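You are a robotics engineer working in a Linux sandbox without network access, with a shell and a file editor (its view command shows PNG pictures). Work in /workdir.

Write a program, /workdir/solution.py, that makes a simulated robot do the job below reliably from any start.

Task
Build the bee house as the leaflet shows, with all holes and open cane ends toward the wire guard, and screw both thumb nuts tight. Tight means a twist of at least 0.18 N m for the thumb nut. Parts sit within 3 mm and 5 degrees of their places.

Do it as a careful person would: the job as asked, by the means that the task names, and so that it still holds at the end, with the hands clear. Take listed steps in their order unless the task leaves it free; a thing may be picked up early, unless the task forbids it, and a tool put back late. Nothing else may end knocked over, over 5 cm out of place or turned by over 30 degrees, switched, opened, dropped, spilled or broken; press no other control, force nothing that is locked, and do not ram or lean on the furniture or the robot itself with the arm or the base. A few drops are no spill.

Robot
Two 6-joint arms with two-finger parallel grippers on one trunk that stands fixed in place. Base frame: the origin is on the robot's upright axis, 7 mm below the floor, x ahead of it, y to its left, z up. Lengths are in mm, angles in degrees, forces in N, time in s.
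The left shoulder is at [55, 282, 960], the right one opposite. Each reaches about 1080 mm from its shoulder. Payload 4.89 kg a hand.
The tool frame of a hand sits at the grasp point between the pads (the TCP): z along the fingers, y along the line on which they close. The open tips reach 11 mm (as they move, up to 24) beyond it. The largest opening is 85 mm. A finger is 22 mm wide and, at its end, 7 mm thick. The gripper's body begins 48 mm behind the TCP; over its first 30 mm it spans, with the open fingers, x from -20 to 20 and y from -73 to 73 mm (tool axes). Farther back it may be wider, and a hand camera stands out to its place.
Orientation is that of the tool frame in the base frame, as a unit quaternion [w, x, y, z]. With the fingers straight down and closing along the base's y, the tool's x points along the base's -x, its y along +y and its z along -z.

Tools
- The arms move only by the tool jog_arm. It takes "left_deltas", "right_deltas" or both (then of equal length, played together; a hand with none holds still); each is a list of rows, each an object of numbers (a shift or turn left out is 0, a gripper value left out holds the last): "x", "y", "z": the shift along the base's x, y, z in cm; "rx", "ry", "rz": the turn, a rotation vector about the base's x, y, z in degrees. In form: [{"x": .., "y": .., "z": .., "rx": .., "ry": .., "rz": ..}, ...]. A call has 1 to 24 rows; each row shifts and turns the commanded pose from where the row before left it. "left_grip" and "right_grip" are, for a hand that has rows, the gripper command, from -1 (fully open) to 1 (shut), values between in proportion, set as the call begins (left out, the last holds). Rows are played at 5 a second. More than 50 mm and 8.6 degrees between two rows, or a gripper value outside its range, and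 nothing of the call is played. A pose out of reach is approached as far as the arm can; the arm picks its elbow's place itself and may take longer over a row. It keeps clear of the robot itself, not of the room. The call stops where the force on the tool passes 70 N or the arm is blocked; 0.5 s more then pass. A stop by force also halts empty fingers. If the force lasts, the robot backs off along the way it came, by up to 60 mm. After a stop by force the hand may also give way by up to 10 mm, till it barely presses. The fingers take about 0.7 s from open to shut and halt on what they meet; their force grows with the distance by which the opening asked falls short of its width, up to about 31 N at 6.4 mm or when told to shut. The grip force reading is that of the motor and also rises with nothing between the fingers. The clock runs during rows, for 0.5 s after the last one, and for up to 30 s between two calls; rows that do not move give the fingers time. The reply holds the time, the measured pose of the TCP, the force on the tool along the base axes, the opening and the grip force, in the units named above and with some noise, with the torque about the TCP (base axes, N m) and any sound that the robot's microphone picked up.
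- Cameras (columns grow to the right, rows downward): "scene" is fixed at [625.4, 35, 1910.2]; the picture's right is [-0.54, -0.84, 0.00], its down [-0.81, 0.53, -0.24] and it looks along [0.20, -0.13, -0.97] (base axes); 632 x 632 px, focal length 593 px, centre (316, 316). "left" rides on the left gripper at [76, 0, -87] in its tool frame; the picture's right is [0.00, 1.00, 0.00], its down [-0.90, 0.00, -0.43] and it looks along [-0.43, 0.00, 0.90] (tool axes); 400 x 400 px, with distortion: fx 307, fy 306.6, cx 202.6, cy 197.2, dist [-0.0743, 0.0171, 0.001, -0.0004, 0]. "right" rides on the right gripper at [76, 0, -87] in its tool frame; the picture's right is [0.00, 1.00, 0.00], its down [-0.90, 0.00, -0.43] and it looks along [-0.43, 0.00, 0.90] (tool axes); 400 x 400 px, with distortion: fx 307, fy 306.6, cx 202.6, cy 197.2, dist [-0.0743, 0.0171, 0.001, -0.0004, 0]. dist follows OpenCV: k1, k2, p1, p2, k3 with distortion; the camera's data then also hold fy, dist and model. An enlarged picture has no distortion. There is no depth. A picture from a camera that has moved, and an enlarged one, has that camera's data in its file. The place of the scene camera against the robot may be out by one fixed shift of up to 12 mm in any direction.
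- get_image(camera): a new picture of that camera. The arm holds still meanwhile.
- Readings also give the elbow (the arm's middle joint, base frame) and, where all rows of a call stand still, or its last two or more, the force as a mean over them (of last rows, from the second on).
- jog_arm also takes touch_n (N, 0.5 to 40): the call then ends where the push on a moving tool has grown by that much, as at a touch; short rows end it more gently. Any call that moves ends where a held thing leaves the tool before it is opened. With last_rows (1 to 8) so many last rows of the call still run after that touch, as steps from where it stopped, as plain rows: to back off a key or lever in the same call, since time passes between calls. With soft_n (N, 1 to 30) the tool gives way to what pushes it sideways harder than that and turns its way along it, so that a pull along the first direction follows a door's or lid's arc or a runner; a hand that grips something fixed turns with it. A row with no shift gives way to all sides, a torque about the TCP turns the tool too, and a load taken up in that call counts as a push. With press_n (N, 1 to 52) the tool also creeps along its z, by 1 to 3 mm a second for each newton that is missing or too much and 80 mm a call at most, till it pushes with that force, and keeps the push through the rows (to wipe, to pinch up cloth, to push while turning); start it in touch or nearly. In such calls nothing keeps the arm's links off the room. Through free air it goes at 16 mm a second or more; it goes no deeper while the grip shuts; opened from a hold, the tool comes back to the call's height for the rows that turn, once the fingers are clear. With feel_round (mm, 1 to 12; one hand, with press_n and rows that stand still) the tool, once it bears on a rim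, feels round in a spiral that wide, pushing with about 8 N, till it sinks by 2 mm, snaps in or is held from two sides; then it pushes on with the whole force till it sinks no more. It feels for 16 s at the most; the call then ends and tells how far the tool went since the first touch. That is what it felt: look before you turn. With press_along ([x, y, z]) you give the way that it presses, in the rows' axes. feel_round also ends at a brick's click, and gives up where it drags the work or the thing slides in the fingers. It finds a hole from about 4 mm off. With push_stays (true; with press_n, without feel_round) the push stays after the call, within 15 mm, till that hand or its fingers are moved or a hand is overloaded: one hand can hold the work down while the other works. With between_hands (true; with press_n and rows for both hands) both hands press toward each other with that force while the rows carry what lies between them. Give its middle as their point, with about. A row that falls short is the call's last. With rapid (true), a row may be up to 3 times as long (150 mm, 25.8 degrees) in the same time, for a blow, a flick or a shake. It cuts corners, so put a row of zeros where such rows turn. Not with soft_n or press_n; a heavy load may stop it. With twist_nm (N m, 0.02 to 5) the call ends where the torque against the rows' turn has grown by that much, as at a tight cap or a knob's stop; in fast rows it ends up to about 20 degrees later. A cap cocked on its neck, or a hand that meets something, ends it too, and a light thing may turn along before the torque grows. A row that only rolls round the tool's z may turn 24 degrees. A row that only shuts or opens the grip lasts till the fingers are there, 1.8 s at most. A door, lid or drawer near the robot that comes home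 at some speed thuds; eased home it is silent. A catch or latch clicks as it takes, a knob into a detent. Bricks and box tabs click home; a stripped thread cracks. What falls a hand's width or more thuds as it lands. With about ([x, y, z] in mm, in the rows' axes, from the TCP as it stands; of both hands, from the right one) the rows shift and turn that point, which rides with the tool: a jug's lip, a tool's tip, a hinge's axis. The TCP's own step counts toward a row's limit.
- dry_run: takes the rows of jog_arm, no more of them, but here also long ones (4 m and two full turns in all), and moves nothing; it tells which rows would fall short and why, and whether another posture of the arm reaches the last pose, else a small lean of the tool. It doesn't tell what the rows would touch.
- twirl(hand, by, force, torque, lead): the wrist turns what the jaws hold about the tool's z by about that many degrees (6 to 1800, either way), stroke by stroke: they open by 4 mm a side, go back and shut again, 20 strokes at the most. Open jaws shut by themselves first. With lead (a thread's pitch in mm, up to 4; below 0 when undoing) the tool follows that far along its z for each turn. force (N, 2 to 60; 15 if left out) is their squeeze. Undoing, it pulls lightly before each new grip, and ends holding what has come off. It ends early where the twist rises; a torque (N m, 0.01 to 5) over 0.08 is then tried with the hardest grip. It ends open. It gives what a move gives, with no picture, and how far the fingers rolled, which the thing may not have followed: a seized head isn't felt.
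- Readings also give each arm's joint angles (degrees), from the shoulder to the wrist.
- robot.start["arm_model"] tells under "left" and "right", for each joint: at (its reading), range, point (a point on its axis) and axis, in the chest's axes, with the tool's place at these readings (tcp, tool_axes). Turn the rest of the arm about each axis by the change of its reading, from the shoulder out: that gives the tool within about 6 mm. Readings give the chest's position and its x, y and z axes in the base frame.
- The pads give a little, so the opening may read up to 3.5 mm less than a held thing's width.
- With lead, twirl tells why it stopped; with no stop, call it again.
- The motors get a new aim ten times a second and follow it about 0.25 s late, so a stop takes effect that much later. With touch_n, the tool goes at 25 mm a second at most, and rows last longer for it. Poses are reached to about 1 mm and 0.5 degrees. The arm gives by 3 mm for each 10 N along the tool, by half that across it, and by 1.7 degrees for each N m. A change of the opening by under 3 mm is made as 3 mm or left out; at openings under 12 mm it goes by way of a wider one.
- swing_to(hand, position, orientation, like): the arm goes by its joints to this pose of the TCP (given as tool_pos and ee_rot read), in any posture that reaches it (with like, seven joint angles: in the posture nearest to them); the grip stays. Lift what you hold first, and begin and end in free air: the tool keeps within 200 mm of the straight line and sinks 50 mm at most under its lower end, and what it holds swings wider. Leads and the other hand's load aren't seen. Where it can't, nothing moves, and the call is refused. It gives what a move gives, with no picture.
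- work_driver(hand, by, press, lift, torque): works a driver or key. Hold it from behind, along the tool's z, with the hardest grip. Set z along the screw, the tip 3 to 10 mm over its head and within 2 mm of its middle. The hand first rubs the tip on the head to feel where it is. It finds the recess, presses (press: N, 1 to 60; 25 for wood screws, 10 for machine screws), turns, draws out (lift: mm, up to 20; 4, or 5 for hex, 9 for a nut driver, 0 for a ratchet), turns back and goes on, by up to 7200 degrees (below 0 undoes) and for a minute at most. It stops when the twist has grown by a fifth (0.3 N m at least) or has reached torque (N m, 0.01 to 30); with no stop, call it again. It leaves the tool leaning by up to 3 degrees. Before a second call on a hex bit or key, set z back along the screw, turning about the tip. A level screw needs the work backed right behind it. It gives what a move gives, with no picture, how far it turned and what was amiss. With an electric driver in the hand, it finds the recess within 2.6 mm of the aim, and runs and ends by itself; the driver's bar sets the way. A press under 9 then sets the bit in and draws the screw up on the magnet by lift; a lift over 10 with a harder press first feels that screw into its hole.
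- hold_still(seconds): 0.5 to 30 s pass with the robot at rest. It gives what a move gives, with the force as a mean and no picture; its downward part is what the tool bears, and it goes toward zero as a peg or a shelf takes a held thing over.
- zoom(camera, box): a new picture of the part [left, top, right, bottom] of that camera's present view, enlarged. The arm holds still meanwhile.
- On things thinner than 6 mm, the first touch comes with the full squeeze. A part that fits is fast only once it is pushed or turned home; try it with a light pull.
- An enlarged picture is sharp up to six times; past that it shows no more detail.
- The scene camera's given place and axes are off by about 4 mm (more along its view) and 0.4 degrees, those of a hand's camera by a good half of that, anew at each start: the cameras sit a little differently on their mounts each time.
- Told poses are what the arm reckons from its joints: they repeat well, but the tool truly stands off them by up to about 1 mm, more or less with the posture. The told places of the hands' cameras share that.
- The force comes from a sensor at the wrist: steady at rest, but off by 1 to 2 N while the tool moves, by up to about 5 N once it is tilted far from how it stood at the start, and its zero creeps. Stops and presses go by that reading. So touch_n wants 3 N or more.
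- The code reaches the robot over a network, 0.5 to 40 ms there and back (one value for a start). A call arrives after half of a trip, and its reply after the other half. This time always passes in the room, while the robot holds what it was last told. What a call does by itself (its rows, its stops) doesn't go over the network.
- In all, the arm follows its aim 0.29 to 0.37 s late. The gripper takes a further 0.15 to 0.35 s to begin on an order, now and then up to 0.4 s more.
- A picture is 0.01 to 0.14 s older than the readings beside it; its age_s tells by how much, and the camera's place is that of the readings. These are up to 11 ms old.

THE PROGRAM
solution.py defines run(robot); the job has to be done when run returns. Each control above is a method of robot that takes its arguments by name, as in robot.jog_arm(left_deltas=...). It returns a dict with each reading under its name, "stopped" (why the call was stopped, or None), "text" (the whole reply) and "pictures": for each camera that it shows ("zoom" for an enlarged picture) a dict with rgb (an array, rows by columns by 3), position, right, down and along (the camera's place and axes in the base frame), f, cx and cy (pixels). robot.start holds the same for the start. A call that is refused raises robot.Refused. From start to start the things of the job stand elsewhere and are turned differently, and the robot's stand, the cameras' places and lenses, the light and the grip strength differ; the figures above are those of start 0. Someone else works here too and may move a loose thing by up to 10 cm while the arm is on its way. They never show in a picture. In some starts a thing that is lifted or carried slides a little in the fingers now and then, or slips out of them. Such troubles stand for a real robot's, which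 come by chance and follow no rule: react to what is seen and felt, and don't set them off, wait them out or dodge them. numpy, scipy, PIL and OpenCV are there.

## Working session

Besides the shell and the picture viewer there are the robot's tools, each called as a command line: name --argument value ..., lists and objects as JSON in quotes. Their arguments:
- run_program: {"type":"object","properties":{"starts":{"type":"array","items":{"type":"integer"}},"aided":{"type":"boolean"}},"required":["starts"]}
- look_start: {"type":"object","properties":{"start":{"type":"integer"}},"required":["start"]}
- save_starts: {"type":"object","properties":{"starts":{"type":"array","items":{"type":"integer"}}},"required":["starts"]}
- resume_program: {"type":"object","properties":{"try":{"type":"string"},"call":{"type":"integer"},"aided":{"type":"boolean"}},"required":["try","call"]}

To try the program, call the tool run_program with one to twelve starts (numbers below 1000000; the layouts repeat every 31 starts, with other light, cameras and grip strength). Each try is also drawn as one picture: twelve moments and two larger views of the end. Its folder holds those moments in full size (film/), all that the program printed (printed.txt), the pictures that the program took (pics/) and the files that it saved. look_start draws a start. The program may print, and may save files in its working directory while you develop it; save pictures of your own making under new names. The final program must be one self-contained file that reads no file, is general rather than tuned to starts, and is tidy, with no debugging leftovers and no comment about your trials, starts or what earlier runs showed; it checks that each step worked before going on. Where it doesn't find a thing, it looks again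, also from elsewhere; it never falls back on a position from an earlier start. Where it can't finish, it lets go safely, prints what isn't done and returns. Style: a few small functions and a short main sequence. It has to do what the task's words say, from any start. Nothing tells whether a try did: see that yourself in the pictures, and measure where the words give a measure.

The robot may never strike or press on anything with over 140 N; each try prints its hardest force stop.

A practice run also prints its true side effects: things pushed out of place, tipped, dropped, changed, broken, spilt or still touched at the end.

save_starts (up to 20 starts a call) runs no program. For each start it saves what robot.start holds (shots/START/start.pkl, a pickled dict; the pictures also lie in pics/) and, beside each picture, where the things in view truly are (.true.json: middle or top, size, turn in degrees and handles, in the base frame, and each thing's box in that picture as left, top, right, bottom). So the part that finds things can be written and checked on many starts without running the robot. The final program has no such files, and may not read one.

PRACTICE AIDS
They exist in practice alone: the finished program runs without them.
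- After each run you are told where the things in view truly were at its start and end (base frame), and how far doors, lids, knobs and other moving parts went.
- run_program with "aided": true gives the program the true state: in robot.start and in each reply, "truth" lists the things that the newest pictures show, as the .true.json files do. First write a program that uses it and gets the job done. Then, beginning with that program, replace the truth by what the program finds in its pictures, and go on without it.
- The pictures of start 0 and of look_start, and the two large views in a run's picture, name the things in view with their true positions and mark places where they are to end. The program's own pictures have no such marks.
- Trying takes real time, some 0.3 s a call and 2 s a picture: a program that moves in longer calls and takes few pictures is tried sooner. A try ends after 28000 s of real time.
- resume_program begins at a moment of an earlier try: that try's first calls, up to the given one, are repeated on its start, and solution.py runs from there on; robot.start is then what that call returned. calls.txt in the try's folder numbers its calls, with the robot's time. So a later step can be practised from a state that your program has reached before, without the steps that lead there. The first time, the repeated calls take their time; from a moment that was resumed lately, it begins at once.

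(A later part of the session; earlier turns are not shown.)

run_program --starts '[314,284,285,286,287,288,289,290,293,295,296,299]'

```text
start 314: the program ran to its end; ended at 2090 s after 882 calls; force stops 0; side effects: none; picture: runs/048_start314/film.png
truly, at the start (base frame, mm): bee house floor middle [942.0, -41.0, 825.0], turned -106.0 degrees; nest tray middle [815.0, 242.0, 758.0], turned -79.0 degrees; drilled block middle [847.0, -290.0, 753.0], turned -79.0 degrees; drilled block middle [828.0, -385.0, 753.0], turned -90.0 degrees; nest tray middle [940.0, 291.0, 751.0], turned -69.0 degrees; thick bamboo cane middle [726.0, 32.0, 751.0], turned -79.0 degrees; thick bamboo cane middle [739.0, -32.0, 751.0], turned -79.0 degrees; thick bamboo cane middle [751.0, -97.0, 751.0], turned 101.0 degrees; thick bamboo cane middle [764.0, -165.0, 751.0], turned -79.0 degrees; nest tray middle [668.0, 210.0, 748.0], turned -77.0 degrees; thin bamboo cane middle [721.0, 62.0, 748.0], turned -79.0 degrees; thin bamboo cane middle [733.0, -3.0, 748.0], turned 101.0 degrees; thin bamboo cane middle [746.0, -67.0, 748.0], turned -79.0 degrees; thin bamboo cane middle [758.0, -132.0, 748.0], turned -79.0 degrees; thin bamboo cane middle [771.0, -197.0, 748.0], turned -79.0 degrees; back panel middle [681.0, 429.0, 797.0], turned 0.0 degrees
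truly, at the end (base frame, mm): bee house floor middle [943.0, -40.0, 825.0], turned -106.0 degrees; nest tray middle [943.0, -40.0, 782.0], turned -106.0 degrees; nest tray middle [943.0, -40.0, 819.0], turned -106.0 degrees; nest tray middle [943.0, -39.0, 846.0], turned -106.0 degrees; back panel middle [999.0, -57.0, 803.0], turned 74.0 degrees; wire guard middle [888.0, -25.0, 803.0], turned 74.0 degrees; bee house roof middle [943.0, -40.0, 880.0], turned -107.0 degrees; thumb nut middle [969.0, 47.0, 908.0], turned 66.0 degrees; thumb nut middle [918.0, -128.0, 908.0], turned -101.0 degrees; panel stand middle [681.0, 407.0, 746.0], turned -90.0 degrees
The bee house is built and both thumb nuts are tight.

start 284: the program ran to its end; ended at 1832 s after 822 calls; force stops 0; side effects: none; picture: runs/048_start284/film.png
truly, at the start (base frame, mm): bee house floor middle [895.0, -198.0, 831.0], turned -81.0 degrees; nest tray middle [823.0, 44.0, 765.0], turned -85.0 degrees; drilled block middle [723.0, -451.0, 760.0], turned -71.0 degrees; drilled block middle [726.0, -564.0, 760.0], turned 18.0 degrees; nest tray middle [977.0, 80.0, 758.0], turned -100.0 degrees; thick bamboo cane middle [686.0, -122.0, 758.0], turned -83.0 degrees; thick bamboo cane middle [694.0, -187.0, 758.0], turned -83.0 degrees; thick bamboo cane middle [702.0, -253.0, 758.0], turned 97.0 degrees; thick bamboo cane middle [710.0, -322.0, 758.0], turned -83.0 degrees; nest tray middle [686.0, 78.0, 755.0], turned -87.0 degrees; thin bamboo cane middle [682.0, -92.0, 755.0], turned -83.0 degrees; thin bamboo cane middle [690.0, -157.0, 755.0], turned 97.0 degrees; thin bamboo cane middle [698.0, -223.0, 755.0], turned -83.0 degrees; thin bamboo cane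 middle [706.0, -288.0, 755.0], turned -83.0 degrees; thin bamboo cane middle [714.0, -354.0, 755.0], turned -83.0 degrees; back panel middle [970.0, 275.0, 804.0], turned 7.0 degrees
truly, at the end (base frame, mm): bee house floor middle [872.0, -199.0, 831.0], turned -70.0 degrees; nest tray middle [872.0, -200.0, 789.0], turned -70.0 degrees; nest tray middle [872.0, -200.0, 826.0], turned -70.0 degrees; thick bamboo cane middle [878.0, -216.0, 828.0], turned -70.0 degrees; nest tray middle [872.0, -200.0, 853.0], turned -70.0 degrees; thin bamboo cane middle [881.0, -226.0, 855.0], turned -70.0 degrees; thin bamboo cane middle [892.0, -253.0, 855.0], turned -70.0 degrees; back panel middle [927.0, -180.0, 810.0], turned -70.0 degrees; wire guard middle [817.0, -219.0, 810.0], turned -70.0 degrees; bee house roof middle [872.0, -200.0, 887.0], turned 110.0 degrees; thumb nut middle [841.0, -114.0, 915.0], turned -90.0 degrees; thumb nut middle [903.0, -285.0, 915.0], turned -146.0 degrees; cane board middle [698.0, -222.0, 748.0], turned -83.0 degrees
The bee house is built and both thumb nuts are tight.

start 285: the program ran to its end; ended at 2113 s after 908 calls; force stops 0; side effects: none; picture: runs/048_start285/film.png
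truly, at the start (base frame, mm): bee house floor middle [841.0, -301.0, 825.0], turned 88.0 degrees; nest tray middle [831.0, 29.0, 758.0], turned -100.0 degrees; drilled block middle [606.0, -432.0, 753.0], turned 82.0 degrees; drilled block middle [595.0, -548.0, 753.0], turned 101.0 degrees; nest tray middle [991.0, 14.0, 751.0], turned -90.0 degrees; thick bamboo cane middle [662.0, -122.0, 751.0], turned -97.0 degrees; thick bamboo cane middle [653.0, -188.0, 751.0], turned -97.0 degrees; thick bamboo cane middle [645.0, -253.0, 751.0], turned 83.0 degrees; thick bamboo cane middle [636.0, -322.0, 751.0], turned -97.0 degrees; nest tray middle [705.0, 43.0, 748.0], turned -100.0 degrees; thin bamboo cane middle [665.0, -92.0, 748.0], turned -97.0 degrees; thin bamboo cane middle [657.0, -158.0, 748.0], turned 83.0 degrees; thin bamboo cane middle [649.0, -223.0, 748.0], turned -97.0 degrees; thin bamboo cane middle [641.0, -289.0, 748.0], turned -97.0 degrees; thin bamboo cane middle [632.0, -354.0, 748.0], turned -97.0 degrees; back panel middle [911.0, 246.0, 797.0], turned -26.0 degrees
truly, at the end (base frame, mm): bee house floor middle [841.0, -301.0, 825.0], turned 89.0 degrees; nest tray middle [840.0, -300.0, 782.0], turned -92.0 degrees; nest tray middle [841.0, -301.0, 819.0], turned -92.0 degrees; nest tray middle [840.0, -302.0, 846.0], turned -91.0 degrees; back panel middle [899.0, -302.0, 803.0], turned 89.0 degrees; wire guard middle [783.0, -300.0, 803.0], turned -91.0 degrees; bee house roof middle [841.0, -302.0, 880.0], turned 89.0 degrees; thumb nut middle [843.0, -210.0, 908.0], turned 78.0 degrees; thumb nut middle [838.0, -392.0, 908.0], turned 173.0 degrees; cane board middle [649.0, -221.0, 741.0], turned -97.0 degrees
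At the thumb nut: the thumb nut is not where it was.
The bee house is built and both thumb nuts are tight.

start 286: the program ran to its end; ended at 2079 s after 870 calls; force stops 0; side effects: none; picture: runs/048_start286/film.png
truly, at the start (base frame, mm): bee house floor middle [896.0, -34.0, 824.0], turned 94.0 degrees; nest tray middle [808.0, 194.0, 757.0], turned -84.0 degrees; drilled block middle [877.0, -548.0, 752.0], turned 23.0 degrees; drilled block middle [738.0, -403.0, 752.0], turned -131.0 degrees; nest tray middle [954.0, 211.0, 750.0], turned -84.0 degrees; thick bamboo cane middle [687.0, -4.0, 750.0], turned -81.0 degrees; thick bamboo cane middle [698.0, -69.0, 750.0], turned -81.0 degrees; thick bamboo cane middle [708.0, -134.0, 750.0], turned 99.0 degrees; thick bamboo cane middle [719.0, -203.0, 750.0], turned -81.0 degrees; nest tray middle [685.0, 200.0, 748.0], turned -82.0 degrees; thin bamboo cane middle [682.0, 26.0, 748.0], turned -81.0 degrees; thin bamboo cane middle [693.0, -39.0, 748.0], turned 99.0 degrees; thin bamboo cane middle [703.0, -104.0, 748.0], turned -81.0 degrees; thin bamboo cane middle [714.0, -170.0, 748.0], turned -81.0 degrees; thin bamboo cane middle [724.0, -235.0, 748.0], turned -81.0 degrees; back panel middle [940.0, 417.0, 796.0], turned -7.0 degrees
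truly, at the end (base frame, mm): bee house floor middle [851.0, -34.0, 824.0], turned 106.0 degrees; nest tray middle [851.0, -35.0, 781.0], turned -74.0 degrees; nest tray middle [851.0, -35.0, 818.0], turned -74.0 degrees; nest tray middle [851.0, -35.0, 845.0], turned -74.0 degrees; back panel middle [907.0, -19.0, 802.0], turned -74.0 degrees; wire guard middle [795.0, -50.0, 802.0], turned -74.0 degrees; bee house roof middle [850.0, -34.0, 879.0], turned -74.0 degrees; thumb nut middle [876.0, -121.0, 907.0], turned -99.0 degrees; thumb nut middle [826.0, 54.0, 907.0], turned 21.0 degrees
At the drilled block: the drilled block is not where it was.
The bee house is built and both thumb nuts are tight.

start 287: the program ran to its end; ended at 2297 s after 976 calls; force stops 0; side effects: none; picture: runs/048_start287/film.png
truly, at the start (base frame, mm): bee house floor middle [920.0, -38.0, 828.0], turned -67.0 degrees; nest tray middle [831.0, 208.0, 761.0], turned -82.0 degrees; drilled block middle [800.0, -416.0, 756.0], turned 55.0 degrees; drilled block middle [873.0, -544.0, 756.0], turned -139.0 degrees; nest tray middle [962.0, 247.0, 754.0], turned -81.0 degrees; thick bamboo cane middle [731.0, -50.0, 754.0], turned -86.0 degrees; thick bamboo cane middle [735.0, -116.0, 754.0], turned -86.0 degrees; thick bamboo cane middle [740.0, -181.0, 754.0], turned 94.0 degrees; thick bamboo cane middle [745.0, -251.0, 754.0], turned -86.0 degrees; nest tray middle [696.0, 172.0, 751.0], turned -75.0 degrees; thin bamboo cane middle [729.0, -20.0, 751.0], turned -86.0 degrees; thin bamboo cane middle [733.0, -85.0, 751.0], turned 94.0 degrees; thin bamboo cane middle [738.0, -151.0, 751.0], turned -86.0 degrees; thin bamboo cane middle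 [742.0, -217.0, 751.0], turned -86.0 degrees; thin bamboo cane middle [747.0, -283.0, 751.0], turned -86.0 degrees; back panel middle [761.0, 397.0, 800.0], turned 14.0 degrees
truly, at the end (base frame, mm): bee house floor middle [920.0, -40.0, 828.0], turned -67.0 degrees; nest tray middle [920.0, -40.0, 785.0], turned -67.0 degrees; nest tray middle [920.0, -41.0, 822.0], turned -67.0 degrees; thick bamboo cane middle [927.0, -57.0, 824.0], turned -68.0 degrees; nest tray middle [920.0, -41.0, 849.0], turned -67.0 degrees; thin bamboo cane middle [931.0, -67.0, 851.0], turned -67.0 degrees; back panel middle [974.0, -17.0, 806.0], turned -67.0 degrees; wire guard middle [867.0, -62.0, 806.0], turned -67.0 degrees; bee house roof middle [920.0, -41.0, 883.0], turned -67.0 degrees; thumb nut middle [885.0, 44.0, 911.0], turned 142.0 degrees; thumb nut middle [955.0, -124.0, 911.0], turned -69.0 degrees; panel stand middle [766.0, 376.0, 749.0], turned -76.0 degrees
At the green tray: the green tray is not where it was.
At the blue tray: something slipped out of the right hand.
At the roof: something slipped out of the right hand.
The bee house is built and both thumb nuts are tight.

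start 288: the program ran to its end; ended at 3745 s after 1037 calls; force stops 0; side effects: bee tray thin on the floor; picture: runs/048_start288/film.png
truly, at the start (base frame, mm): bee house floor middle [904.0, -1.0, 821.0], turned -78.0 degrees; nest tray middle [800.0, 231.0, 754.0], turned -74.0 degrees; drilled block middle [1032.0, -460.0, 749.0], turned -25.0 degrees; drilled block middle [833.0, -405.0, 749.0], turned -47.0 degrees; nest tray middle [938.0, 261.0, 747.0], turned -79.0 degrees; thick bamboo cane middle [733.0, 17.0, 747.0], turned -78.0 degrees; thick bamboo cane middle [747.0, -47.0, 747.0], turned -78.0 degrees; thick bamboo cane middle [761.0, -112.0, 747.0], turned 102.0 degrees; thick bamboo cane middle [776.0, -180.0, 747.0], turned -78.0 degrees; nest tray middle [665.0, 205.0, 745.0], turned -75.0 degrees; thin bamboo cane middle [727.0, 47.0, 745.0], turned -78.0 degrees; thin bamboo cane middle [741.0, -18.0, 745.0], turned 102.0 degrees; thin bamboo cane middle [755.0, -82.0, 745.0], turned -78.0 degrees; thin bamboo cane middle [769.0, -147.0, 745.0], turned -78.0 degrees; thin bamboo cane middle [783.0, -211.0, 745.0], turned -78.0 degrees; back panel middle [818.0, 468.0, 794.0], turned -5.0 degrees
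truly, at the end (base frame, mm): bee house floor middle [793.0, 127.0, 821.0], turned -46.0 degrees; nest tray middle [792.0, 127.0, 778.0], turned -45.0 degrees; drilled block middle [817.0, 100.0, 781.0], turned -46.0 degrees; drilled block middle [767.0, 152.0, 781.0], turned -46.0 degrees; nest tray middle [793.0, 127.0, 815.0], turned -46.0 degrees; thick bamboo cane middle [829.0, 90.0, 817.0], turned -46.0 degrees; thick bamboo cane middle [806.0, 114.0, 817.0], turned -46.0 degrees; thick bamboo cane middle [756.0, 163.0, 817.0], turned -46.0 degrees; thick bamboo cane middle [781.0, 139.0, 817.0], turned -46.0 degrees; nest tray middle [368.0, -497.0, 9.0], turned 29.0 degrees; thin bamboo cane middle [853.0, -58.0, 745.0], turned -77.0 degrees; thin bamboo cane middle [864.0, -121.0, 745.0], turned 102.0 degrees; thin bamboo cane middle [876.0, -186.0, 745.0], turned -78.0 degrees; thin bamboo cane middle [890.0, -252.0, 745.0], turned -77.0 degrees; thin bamboo cane middle [903.0, -317.0, 745.0], turned -77.0 degrees; back panel middle [818.0, 468.0, 794.0], turned -5.0 degrees
At the green tray: the green tray does not sit right in the fingers.
At the green tray: the left arm stopped short (out of reach).
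At the thick cane: the thick cane is not where it was.
At the thick cane: the fingers met something at the thick cane.
At the thick cane: the fingers met something at the thick cane.
At the thick cane: the thick cane is not where it was.
At the blue tray: the blue tray is not where it was.
At the blue tray: the blue tray can't be found.
At the blue tray: the blue tray can't be found.
At the blue tray: the blue tray can't be found.
At the blue tray: the blue tray can't be found.
At the blue tray: the blue tray can't be found.
Stopping, as every attempt at the blue tray failed. Not done: install blue tray, install thin cane, install thin cane, install thin cane, install thin cane, install thin cane, install wire guard, install back panel, install roof, install thumb nut, install thumb nut, tighten thumb nut, tighten thumb nut, tighten thumb nut, tighten thumb nut

start 289: the program ran to its end; ended at 2123 s after 946 calls; force stops 0; side effects: none; picture: runs/048_start289/film.png
truly, at the start (base frame, mm): bee house floor middle [915.0, -6.0, 826.0], turned -78.0 degrees; nest tray middle [788.0, 242.0, 760.0], turned -89.0 degrees; drilled block middle [730.0, -313.0, 755.0], turned 91.0 degrees; drilled block middle [767.0, -445.0, 755.0], turned 131.0 degrees; nest tray middle [955.0, 281.0, 753.0], turned -73.0 degrees; thick bamboo cane middle [759.0, 0.0, 753.0], turned -85.0 degrees; thick bamboo cane middle [765.0, -66.0, 753.0], turned -85.0 degrees; thick bamboo cane middle [771.0, -132.0, 753.0], turned 95.0 degrees; thick bamboo cane middle [777.0, -201.0, 753.0], turned -85.0 degrees; nest tray middle [656.0, 181.0, 750.0], turned -81.0 degrees; thin bamboo cane middle [757.0, 30.0, 750.0], turned -85.0 degrees; thin bamboo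 cane middle [763.0, -36.0, 750.0], turned 95.0 degrees; thin bamboo cane middle [768.0, -102.0, 750.0], turned -85.0 degrees; thin bamboo cane middle [774.0, -167.0, 750.0], turned -85.0 degrees; thin bamboo cane middle [780.0, -233.0, 750.0], turned -85.0 degrees; back panel middle [729.0, 446.0, 799.0], turned 17.0 degrees
truly, at the end (base frame, mm): bee house floor middle [913.0, -8.0, 826.0], turned -79.0 degrees; nest tray middle [913.0, -9.0, 784.0], turned -79.0 degrees; drilled block middle [919.0, -44.0, 787.0], turned -79.0 degrees; drilled block middle [906.0, 26.0, 787.0], turned -79.0 degrees; nest tray middle [913.0, -8.0, 821.0], turned -79.0 degrees; thick bamboo cane middle [903.0, 44.0, 823.0], turned -79.0 degrees; thick bamboo cane middle [916.0, -26.0, 823.0], turned -79.0 degrees; nest tray middle [913.0, -8.0, 848.0], turned -79.0 degrees; thin bamboo cane middle [902.0, 48.0, 850.0], turned -79.0 degrees; thin bamboo cane middle [924.0, -66.0, 850.0], turned -79.0 degrees; thin bamboo cane middle [917.0, -37.0, 850.0], turned -79.0 degrees; back panel middle [971.0, 2.0, 805.0], turned -79.0 degrees; wire guard middle [856.0, -19.0, 805.0], turned -79.0 degrees; bee house roof middle [913.0, -9.0, 882.0], turned -79.0 degrees; thumb nut middle [931.0, -97.0, 910.0], turned 100.0 degrees; thumb nut middle [896.0, 81.0, 910.0], turned 61.0 degrees
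The bee house is built and both thumb nuts are tight.

start 290: the program ran to its end; ended at 2015 s after 884 calls; force stops 0; side effects: none; picture: runs/048_start290/film.png
truly, at the start (base frame, mm): bee house floor middle [865.0, -114.0, 830.0], turned -84.0 degrees; nest tray middle [795.0, 132.0, 763.0], turned -83.0 degrees; drilled block middle [750.0, -415.0, 758.0], turned -164.0 degrees; drilled block middle [779.0, -655.0, 758.0], turned -164.0 degrees; nest tray middle [932.0, 133.0, 756.0], turned 87.0 degrees; thick bamboo cane middle [708.0, -62.0, 756.0], turned -95.0 degrees; thick bamboo cane middle [702.0, -128.0, 756.0], turned -95.0 degrees; thick bamboo cane middle [696.0, -194.0, 756.0], turned 85.0 degrees; thick bamboo cane middle [689.0, -263.0, 756.0], turned -95.0 degrees; nest tray middle [668.0, 175.0, 754.0], turned 92.0 degrees; thin bamboo cane middle [711.0, -32.0, 754.0], turned -95.0 degrees; thin bamboo cane middle [705.0, -98.0, 754.0], turned 85.0 degrees; thin bamboo cane middle [698.0, -164.0, 754.0], turned -95.0 degrees; thin bamboo cane middle [692.0, -229.0, 754.0], turned -95.0 degrees; thin bamboo cane middle [686.0, -295.0, 754.0], turned -95.0 degrees; back panel middle [864.0, 370.0, 802.0], turned 15.0 degrees
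truly, at the end (base frame, mm): bee house floor middle [864.0, -111.0, 830.0], turned -84.0 degrees; nest tray middle [863.0, -111.0, 787.0], turned -84.0 degrees; nest tray middle [863.0, -110.0, 824.0], turned -84.0 degrees; thick bamboo cane middle [865.0, -128.0, 826.0], turned -84.0 degrees; thick bamboo cane middle [862.0, -93.0, 826.0], turned -85.0 degrees; nest tray middle [863.0, -111.0, 852.0], turned -84.0 degrees; thin bamboo cane middle [866.0, -139.0, 854.0], turned -84.0 degrees; thin bamboo cane middle [869.0, -168.0, 854.0], turned -84.0 degrees; thin bamboo cane middle [863.0, -111.0, 854.0], turned -84.0 degrees; back panel middle [922.0, -105.0, 808.0], turned -84.0 degrees; wire guard middle [806.0, -116.0, 808.0], turned -85.0 degrees; bee house roof middle [864.0, -110.0, 885.0], turned 96.0 degrees; thumb nut middle [855.0, -20.0, 914.0], turned 171.0 degrees; thumb nut middle [873.0, -201.0, 914.0], turned -117.0 degrees
At the drilled block: the drilled block is not where it was.
The bee house is built and both thumb nuts are tight.

start 293: the program ran to its end; ended at 2065 s after 931 calls; force stops 0; side effects: none; picture: runs/048_start293/film.png
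truly, at the start (base frame, mm): bee house floor middle [883.0, -139.0, 826.0], turned 158.0 degrees; nest tray middle [812.0, 110.0, 759.0], turned -96.0 degrees; drilled block middle [726.0, -415.0, 754.0], turned -156.0 degrees; drilled block middle [952.0, -362.0, 754.0], turned 19.0 degrees; nest tray middle [960.0, 107.0, 752.0], turned -93.0 degrees; thick bamboo cane middle [684.0, -85.0, 752.0], turned -95.0 degrees; thick bamboo cane middle [678.0, -151.0, 752.0], turned -95.0 degrees; thick bamboo cane middle [672.0, -217.0, 752.0], turned 85.0 degrees; thick bamboo cane middle [666.0, -286.0, 752.0], turned -95.0 degrees; nest tray middle [666.0, 121.0, 750.0], turned -88.0 degrees; thin bamboo cane middle [687.0, -55.0, 750.0], turned -95.0 degrees; thin bamboo cane middle [681.0, -121.0, 750.0], turned 85.0 degrees; thin bamboo cane middle [675.0, -187.0, 750.0], turned -95.0 degrees; thin bamboo cane middle [669.0, -252.0, 750.0], turned -95.0 degrees; thin bamboo cane middle [663.0, -318.0, 750.0], turned -95.0 degrees; back panel middle [910.0, 301.0, 798.0], turned -7.0 degrees
truly, at the end (base frame, mm): bee house floor middle [883.0, -139.0, 826.0], turned 157.0 degrees; nest tray middle [884.0, -138.0, 783.0], turned 157.0 degrees; nest tray middle [883.0, -138.0, 820.0], turned 157.0 degrees; thick bamboo cane middle [835.0, -118.0, 822.0], turned 157.0 degrees; thick bamboo cane middle [867.0, -132.0, 822.0], turned 158.0 degrees; nest tray middle [882.0, -138.0, 848.0], turned 157.0 degrees; thin bamboo cane middle [829.0, -117.0, 850.0], turned 157.0 degrees; thin bamboo cane middle [936.0, -161.0, 850.0], turned 157.0 degrees; back panel middle [861.0, -192.0, 804.0], turned -23.0 degrees; wire guard middle [906.0, -85.0, 804.0], turned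 -23.0 degrees; bee house roof middle [883.0, -137.0, 881.0], turned 157.0 degrees; thumb nut middle [799.0, -104.0, 910.0], turned 11.0 degrees; thumb nut middle [967.0, -174.0, 910.0], turned -107.0 degrees; cane board middle [675.0, -186.0, 743.0], turned -95.0 degrees
At the green tray: the green tray is not where it was.
At the thin cane: something slipped out of the right hand.
At the thumb nut: something slipped out of the right hand.
The bee house is built and both thumb nuts are tight.

start 295: the program ran to its end; ended at 2349 s after 983 calls; force stops 0; side effects: none; picture: runs/048_start295/film.png
truly, at the start (base frame, mm): bee house floor middle [922.0, -174.0, 835.0], turned 78.0 degrees; nest tray middle [871.0, 112.0, 768.0], turned -104.0 degrees; drilled block middle [726.0, -633.0, 763.0], turned -46.0 degrees; drilled block middle [610.0, -528.0, 763.0], turned 85.0 degrees; nest tray middle [1004.0, 77.0, 761.0], turned -96.0 degrees; thick bamboo cane middle [694.0, -32.0, 761.0], turned -94.0 degrees; thick bamboo cane middle [690.0, -98.0, 761.0], turned -94.0 degrees; thick bamboo cane middle [686.0, -164.0, 761.0], turned 86.0 degrees; thick bamboo cane middle [682.0, -233.0, 761.0], turned -94.0 degrees; nest tray middle [749.0, 179.0, 758.0], turned -108.0 degrees; thin bamboo cane middle [696.0, -2.0, 758.0], turned -94.0 degrees; thin bamboo cane middle [692.0, -68.0, 758.0], turned 86.0 degrees; thin bamboo cane middle [688.0, -133.0, 758.0], turned -94.0 degrees; thin bamboo cane middle [684.0, -199.0, 758.0], turned -94.0 degrees; thin bamboo cane middle [680.0, -265.0, 758.0], turned -94.0 degrees; back panel middle [996.0, 325.0, 807.0], turned -36.0 degrees
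truly, at the end (base frame, mm): bee house floor middle [920.0, -173.0, 835.0], turned 77.0 degrees; nest tray middle [919.0, -173.0, 792.0], turned -103.0 degrees; nest tray middle [919.0, -173.0, 829.0], turned -103.0 degrees; thick bamboo cane middle [915.0, -190.0, 831.0], turned -103.0 degrees; thick bamboo cane middle [923.0, -156.0, 831.0], turned -103.0 degrees; nest tray middle [920.0, -174.0, 856.0], turned -103.0 degrees; thin bamboo cane middle [912.0, -202.0, 858.0], turned -103.0 degrees; thin bamboo cane middle [906.0, -231.0, 858.0], turned -103.0 degrees; back panel middle [976.0, -186.0, 813.0], turned -102.0 degrees; wire guard middle [863.0, -161.0, 813.0], turned 77.0 degrees; bee house roof middle [920.0, -173.0, 890.0], turned 77.0 degrees; thumb nut middle [900.0, -262.0, 918.0], turned -52.0 degrees; thumb nut middle [940.0, -84.0, 918.0], turned 157.0 degrees
At the yellow tray: something slipped out of the left hand.
At the wire guard: something slipped out of the left hand.
At the back panel: something slipped out of the left hand.
At the thumb nut: something slipped out of the right hand.
At the thumb nut: the thumb nut is not where it was.
At the thumb nut: the thumb nut is not where it was.
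At the thumb nut: the thumb nut is not where it was.
At the thumb nut: the thumb nut is not where it was.
At the thumb nut: the thumb nut is not where it was.
At the thumb nut: the thumb nut is not where it was.
At the thumb nut: the thumb nut is not where it was.
Stopping, as every attempt at the thumb nut failed. Not done: tighten thumb nut, tighten thumb nut

start 296: the program ran to its end; ended at 2006 s after 880 calls; force stops 0; side effects: none; picture: runs/048_start296/film.png
truly, at the start (base frame, mm): bee house floor middle [930.0, 142.0, 823.0], turned -7.0 degrees; nest tray middle [828.0, 350.0, 757.0], turned -81.0 degrees; drilled block middle [790.0, -172.0, 752.0], turned 105.0 degrees; drilled block middle [787.0, -258.0, 752.0], turned 103.0 degrees; nest tray middle [959.0, 372.0, 750.0], turned -89.0 degrees; thick bamboo cane middle [716.0, 148.0, 750.0], turned -84.0 degrees; thick bamboo cane middle [723.0, 82.0, 750.0], turned -84.0 degrees; thick bamboo cane middle [730.0, 17.0, 750.0], turned 96.0 degrees; thick bamboo cane middle [737.0, -53.0, 750.0], turned -84.0 degrees; nest tray middle [668.0, 339.0, 747.0], turned 98.0 degrees; thin bamboo cane middle [713.0, 178.0, 747.0], turned -84.0 degrees; thin bamboo cane middle [719.0, 112.0, 747.0], turned 96.0 degrees; thin bamboo cane middle [726.0, 47.0, 747.0], turned -84.0 degrees; thin bamboo cane middle [733.0, -19.0, 747.0], turned -84.0 degrees; thin bamboo cane middle [740.0, -85.0, 747.0], turned -84.0 degrees; back panel middle [770.0, 580.0, 796.0], turned -21.0 degrees
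truly, at the end (base frame, mm): bee house floor middle [898.0, 142.0, 823.0], turned 5.0 degrees; nest tray middle [898.0, 142.0, 781.0], turned -176.0 degrees; nest tray middle [898.0, 143.0, 818.0], turned -175.0 degrees; thick bamboo cane middle [949.0, 147.0, 820.0], turned -175.0 degrees; nest tray middle [898.0, 143.0, 845.0], turned -175.0 degrees; thin bamboo cane middle [956.0, 147.0, 847.0], turned -175.0 degrees; thin bamboo cane middle [840.0, 137.0, 847.0], turned -175.0 degrees; back panel middle [903.0, 85.0, 802.0], turned 5.0 degrees; wire guard middle [893.0, 200.0, 802.0], turned 5.0 degrees; bee house roof middle [898.0, 143.0, 879.0], turned -176.0 degrees; thumb nut middle [989.0, 150.0, 907.0], turned 167.0 degrees; thumb nut middle [807.0, 135.0, 907.0], turned -59.0 degrees; panel stand middle [763.0, 559.0, 745.0], turned -111.0 degrees
At the drilled block: the drilled block is not where it was.
The bee house is built and both thumb nuts are tight.

start 299: the program ran to its end; ended at 2235 s after 996 calls; force stops 0; side effects: none; picture: runs/048_start299/film.png
truly, at the start (base frame, mm): bee house floor middle [904.0, -140.0, 832.0], turned 50.0 degrees; nest tray middle [821.0, 164.0, 765.0], turned -91.0 degrees; drilled block middle [715.0, -398.0, 760.0], turned -114.0 degrees; drilled block middle [791.0, -631.0, 760.0], turned 100.0 degrees; nest tray middle [1004.0, 158.0, 758.0], turned -98.0 degrees; thick bamboo cane middle [699.0, -12.0, 758.0], turned -92.0 degrees; thick bamboo cane middle [697.0, -78.0, 758.0], turned -92.0 degrees; thick bamboo cane middle [696.0, -144.0, 758.0], turned 88.0 degrees; thick bamboo cane middle [693.0, -213.0, 758.0], turned -92.0 degrees; nest tray middle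 [697.0, 188.0, 756.0], turned -87.0 degrees; thin bamboo cane middle [700.0, 18.0, 756.0], turned -92.0 degrees; thin bamboo cane middle [698.0, -48.0, 756.0], turned 88.0 degrees; thin bamboo cane middle [696.0, -114.0, 756.0], turned -92.0 degrees; thin bamboo cane middle [694.0, -180.0, 756.0], turned -92.0 degrees; thin bamboo cane middle [692.0, -246.0, 756.0], turned -92.0 degrees; back panel middle [898.0, 391.0, 804.0], turned 28.0 degrees
truly, at the end (base frame, mm): bee house floor middle [903.0, -137.0, 832.0], turned 49.0 degrees; nest tray middle [903.0, -137.0, 789.0], turned -131.0 degrees; nest tray middle [903.0, -137.0, 826.0], turned -131.0 degrees; thick bamboo cane middle [892.0, -151.0, 828.0], turned -131.0 degrees; thick bamboo cane middle [915.0, -123.0, 828.0], turned -131.0 degrees; nest tray middle [903.0, -137.0, 854.0], turned -131.0 degrees; thin bamboo cane middle [883.0, -160.0, 856.0], turned -131.0 degrees; thin bamboo cane middle [863.0, -181.0, 856.0], turned -131.0 degrees; back panel middle [946.0, -176.0, 810.0], turned 49.0 degrees; wire guard middle [860.0, -99.0, 810.0], turned 49.0 degrees; bee house roof middle [904.0, -137.0, 887.0], turned 49.0 degrees; thumb nut middle [963.0, -69.0, 916.0], turned -47.0 degrees; thumb nut middle [843.0, -206.0, 916.0], turned 59.0 degrees
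At the thick cane: something slipped out of the right hand.
At the thin cane: something slipped out of the right hand.
The bee house is built and both thumb nuts are tight.
```

```bash
cd /workdir; ls runs | tail -15; cat runs/048_start288/printed.txt | head -60; wc -l runs/048_start288/calls.txt; head -150 runs/048_start288/calls.txt | cut -c1-220
```

```text
045_start251
046_start251
047_start251
048_start284
048_start285
048_start286
048_start287
048_start288
048_start289
048_start290
048_start293
048_start295
048_start296
048_start299
048_start314
At the green tray: the green tray does not sit right in the fingers.
At the green tray: the left arm stopped short (out of reach).
At the thick cane: the thick cane is not where it was.
At the thick cane: the fingers met something at the thick cane.
At the thick cane: the fingers met something at the thick cane.
At the thick cane: the thick cane is not where it was.
At the blue tray: the blue tray is not where it was.
At the blue tray: the blue tray can't be found.
At the blue tray: the blue tray can't be found.
At the blue tray: the blue tray can't be found.
At the blue tray: the blue tray can't be found.
At the blue tray: the blue tray can't be found.
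Stopping, as every attempt at the blue tray failed. Not done: install blue tray, install thin cane, install thin cane, install thin cane, install thin cane, install thin cane, install wire guard, install back panel, install roof, install thumb nut, install thumb nut, tighten thumb nut, tighten thumb nut, tighten thumb nut, tighten thumb nut
1037 runs/048_start288/calls.txt
1 4.6 s jog_arm
2 9.6 s jog_arm
3 9.6 s zoom
4 44.5 s jog_arm
5 44.6 s zoom
6 46.2 s jog_arm
7 46.2 s zoom
8 47.8 s jog_arm
9 47.9 s zoom
10 49.4 s jog_arm
11 49.5 s zoom
12 52.7 s jog_arm
13 52.8 s zoom
14 58.5 s jog_arm
15 58.5 s zoom
16 63.9 s jog_arm
17 64.0 s zoom
18 69.3 s jog_arm
19 74.9 s jog_arm
20 76.7 s jog_arm
21 76.7 s zoom
22 78.5 s jog_arm
23 78.5 s zoom
24 80.1 s jog_arm
25 80.2 s zoom
26 81.7 s jog_arm
27 81.8 s zoom
28 85.8 s jog_arm
29 85.8 s zoom
30 91.1 s jog_arm
31 91.1 s zoom
32 97.0 s jog_arm
33 97.1 s zoom
34 103.1 s jog_arm
35 104.8 s jog_arm
36 104.9 s zoom
37 109.4 s jog_arm
38 109.5 s zoom
39 113.9 s jog_arm
40 114.0 s zoom
41 118.7 s jog_arm
42 118.8 s zoom
43 124.6 s jog_arm
44 124.6 s zoom
45 129.9 s jog_arm
46 129.9 s zoom
47 136.1 s jog_arm
48 136.2 s zoom
49 142.9 s jog_arm
50 145.4 s jog_arm
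51 150.4 s jog_arm
52 150.4 s zoom
53 155.5 s jog_arm
54 155.6 s zoom
55 160.1 s jog_arm
56 160.2 s zoom
57 165.9 s jog_arm
58 166.0 s zoom
59 172.2 s jog_arm
60 172.2 s zoom
61 204.1 s jog_arm
62 209.7 s jog_arm
63 211.2 s jog_arm
64 211.3 s zoom
65 213.5 s jog_arm
66 214.8 s jog_arm
67 216.9 s jog_arm
68 218.3 s jog_arm
69 222.6 s jog_arm
70 224.4 s jog_arm
71 227.5 s jog_arm
72 233.8 s jog_arm
73 235.5 s jog_arm
74 241.2 s jog_arm
75 243.1 s jog_arm
76 243.2 s zoom
77 250.3 s jog_arm
78 252.3 s jog_arm
79 257.8 s jog_arm
80 259.4 s jog_arm
81 259.4 s zoom
82 261.2 s jog_arm
83 266.2 s jog_arm
84 266.2 s zoom
85 268.5 s jog_arm
86 270.6 s jog_arm
87 271.9 s jog_arm
88 275.1 s jog_arm
89 280.0 s jog_arm
90 280.1 s zoom
91 282.7 s jog_arm
92 288.2 s jog_arm
93 291.2 s jog_arm
94 296.0 s jog_arm
95 296.0 s zoom
96 302.5 s jog_arm
97 303.8 s jog_arm
98 307.3 s jog_arm
99 309.2 s jog_arm
100 310.5 s jog_arm
101 311.9 s jog_arm
102 313.2 s jog_arm
103 314.9 s jog_arm
104 316.3 s jog_arm
105 319.4 s jog_arm
106 325.3 s jog_arm
107 326.8 s jog_arm
108 326.9 s zoom
109 332.6 s jog_arm
110 334.5 s jog_arm
111 334.6 s zoom
112 341.8 s jog_arm
113 343.1 s jog_arm
114 343.1 s zoom
115 349.1 s jog_arm
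116 350.4 s jog_arm
117 350.4 s zoom
118 359.9 s jog_arm
119 361.2 s jog_arm
120 361.3 s zoom
121 366.9 s jog_arm
122 367.0 s zoom
123 373.0 s jog_arm
124 374.7 s jog_arm
125 374.8 s zoom
126 383.0 s jog_arm
127 383.0 s zoom
128 389.1 s jog_arm
129 389.1 s zoom
130 424.7 s jog_arm
131 427.4 s jog_arm
132 427.5 s zoom
133 429.3 s jog_arm
134 433.6 s jog_arm
135 433.7 s zoom
136 435.9 s jog_arm
137 438.1 s jog_arm
138 439.6 s jog_arm
139 442.8 s jog_arm
140 447.1 s jog_arm
141 447.2 s zoom
142 449.8 s jog_arm
143 451.1 s jog_arm
144 452.4 s jog_arm
145 453.8 s jog_arm
146 455.1 s jog_arm
147 456.4 s jog_arm
148 461.9 s jog_arm
149 464.9 s jog_arm
150 466.6 s jog_arm
```

View /workdir/runs/048_start288/film.png

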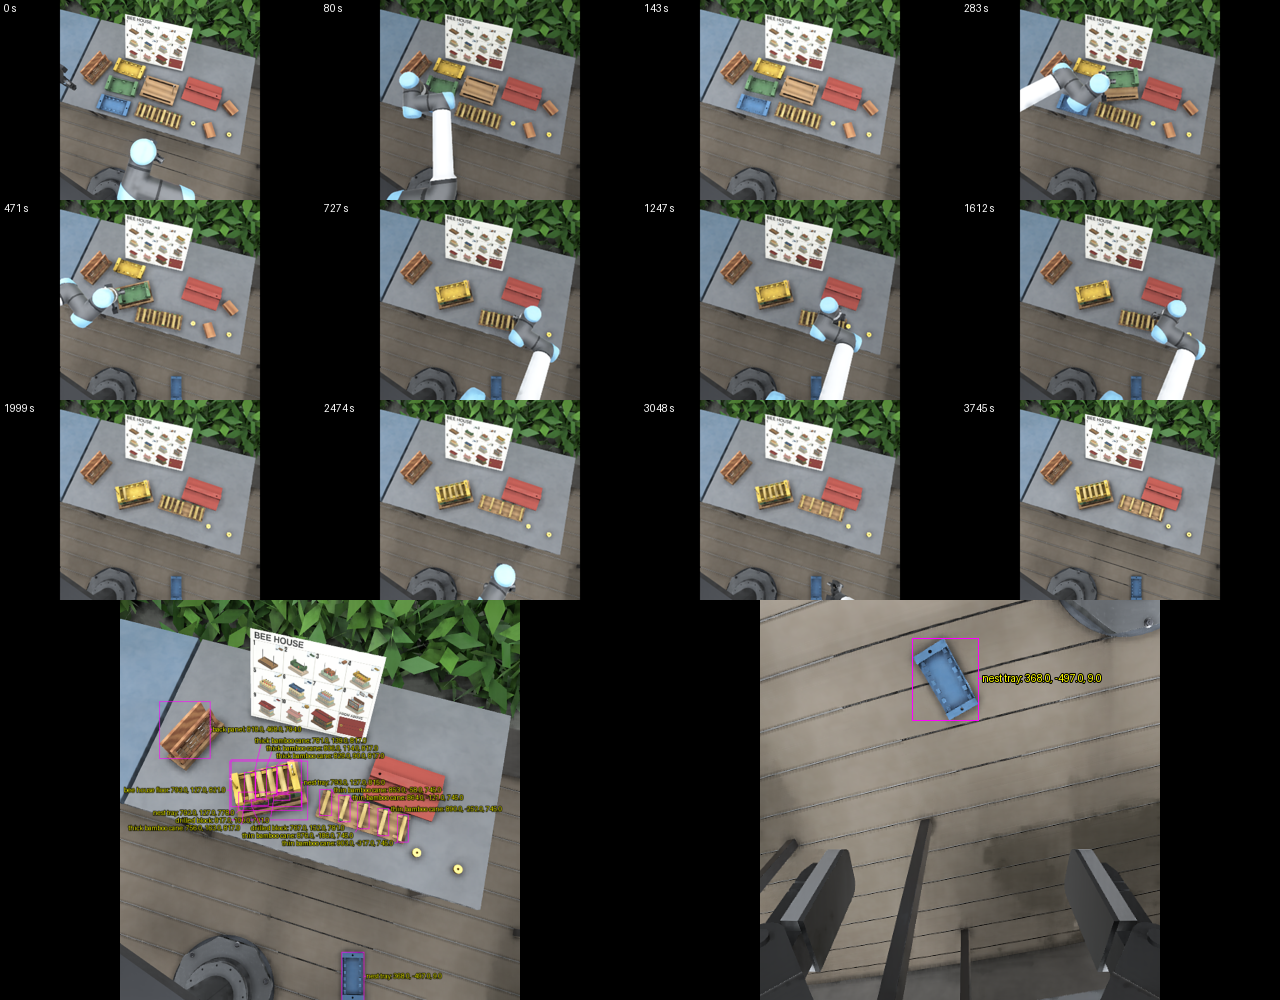

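```bash
cd /workdir; ls runs/048_start288/pics | grep png | sed -n 40,140p | tr '\n' ' '; ls runs/048_start288; cat dev/fp.py
```

```text
1016_zoom.png 1019_zoom.png 1022_zoom.png 1029_zoom.png 1031_zoom.png 1033_zoom.png 1034_zoom.png 1036_zoom.png 1038_zoom.png 103_zoom.png 1040_zoom.png 1043_zoom.png 1046_zoom.png 1048_zoom.png 1053_zoom.png 1055_zoom.png 1057_zoom.png 1059_zoom.png 1064_zoom.png 1066_zoom.png 1068_zoom.png 1070_zoom.png 1072_zoom.png 1075_zoom.png 1079_zoom.png 107_zoom.png 1081_zoom.png 1085_zoom.png 1087_zoom.png 1089_zoom.png 1092_zoom.png 1094_zoom.png 1097_zoom.png 1099_zoom.png 1101_zoom.png 113_zoom.png 119_zoom.png 134_zoom.png 137_zoom.png 141_zoom.png 144_zoom.png 148_zoom.png 150_zoom.png 153_zoom.png 156_zoom.png 158_zoom.png 162_zoom.png 165_zoom.png 172_zoom.png 184_zoom.png 185_zoom.png 189_zoom.png 199_zoom.png 200_zoom.png 204_zoom.png 207_zoom.png 208_zoom.png 212_zoom.png 219_zoom.png 220_zoom.png 223_zoom.png 227_zoom.png 228_zoom.png 232_zoom.png 235_zoom.png 242_zoom.png 250_zoom.png 251_zoom.png 257_zoom.png 263_zoom.png 269_zoom.png 271_zoom.png 273_zoom.png 275_zoom.png 278_zoom.png 281_zoom.png 289_zoom.png 291_zoom.png 293_zoom.png 296_zoom.png 298_zoom.png 300_zoom.png 302_zoom.png 305_zoom.png 307_zoom.png 309_zoom.png 312_zoom.png 314_zoom.png 316_zoom.png 318_zoom.png 322_zoom.png 324_zoom.png 326_zoom.png 329_zoom.png 331_zoom.png 333_zoom.png 335_zoom.png 339_zoom.png 341_zoom.png 343_zoom.png 346_zoom.png calls.txt
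film
film.png
pics
printed.txt
solution.py
# fp.py cols size TAG=a:b ... montage from pics/ of a final-build run
import sys,glob,cv2,numpy as np,os
cols,size=int(sys.argv[1]),int(sys.argv[2]); ims=[]
for a in sys.argv[3:]:
    tag,r=a.split('='); d='/workdir/runs/'+tag.replace(':','_start')
    F={int(os.path.basename(f).split('_')[0]):f for f in glob.glob(d+'/pics/*zoom.png')}
    I=[i for i in sorted(F) if int(r.split(':')[0])<=i<=int(r.split(':')[1])] if ':' in r else [int(x) for x in r.split(',')]
    for i in I:
        im=cv2.resize(cv2.imread(F[i]),(size,size),interpolation=cv2.INTER_AREA); cv2.putText(im,f'{tag[4:]}@{i}',(3,16),0,.55,(0,0,255),2); ims.append(im)
while len(ims)%cols: ims.append(0*ims[0])
cv2.imwrite('/workdir/tmp/a.png',np.vstack([np.hstack(ims[k:k+cols]) for k in range(0,len(ims),cols)]))
```

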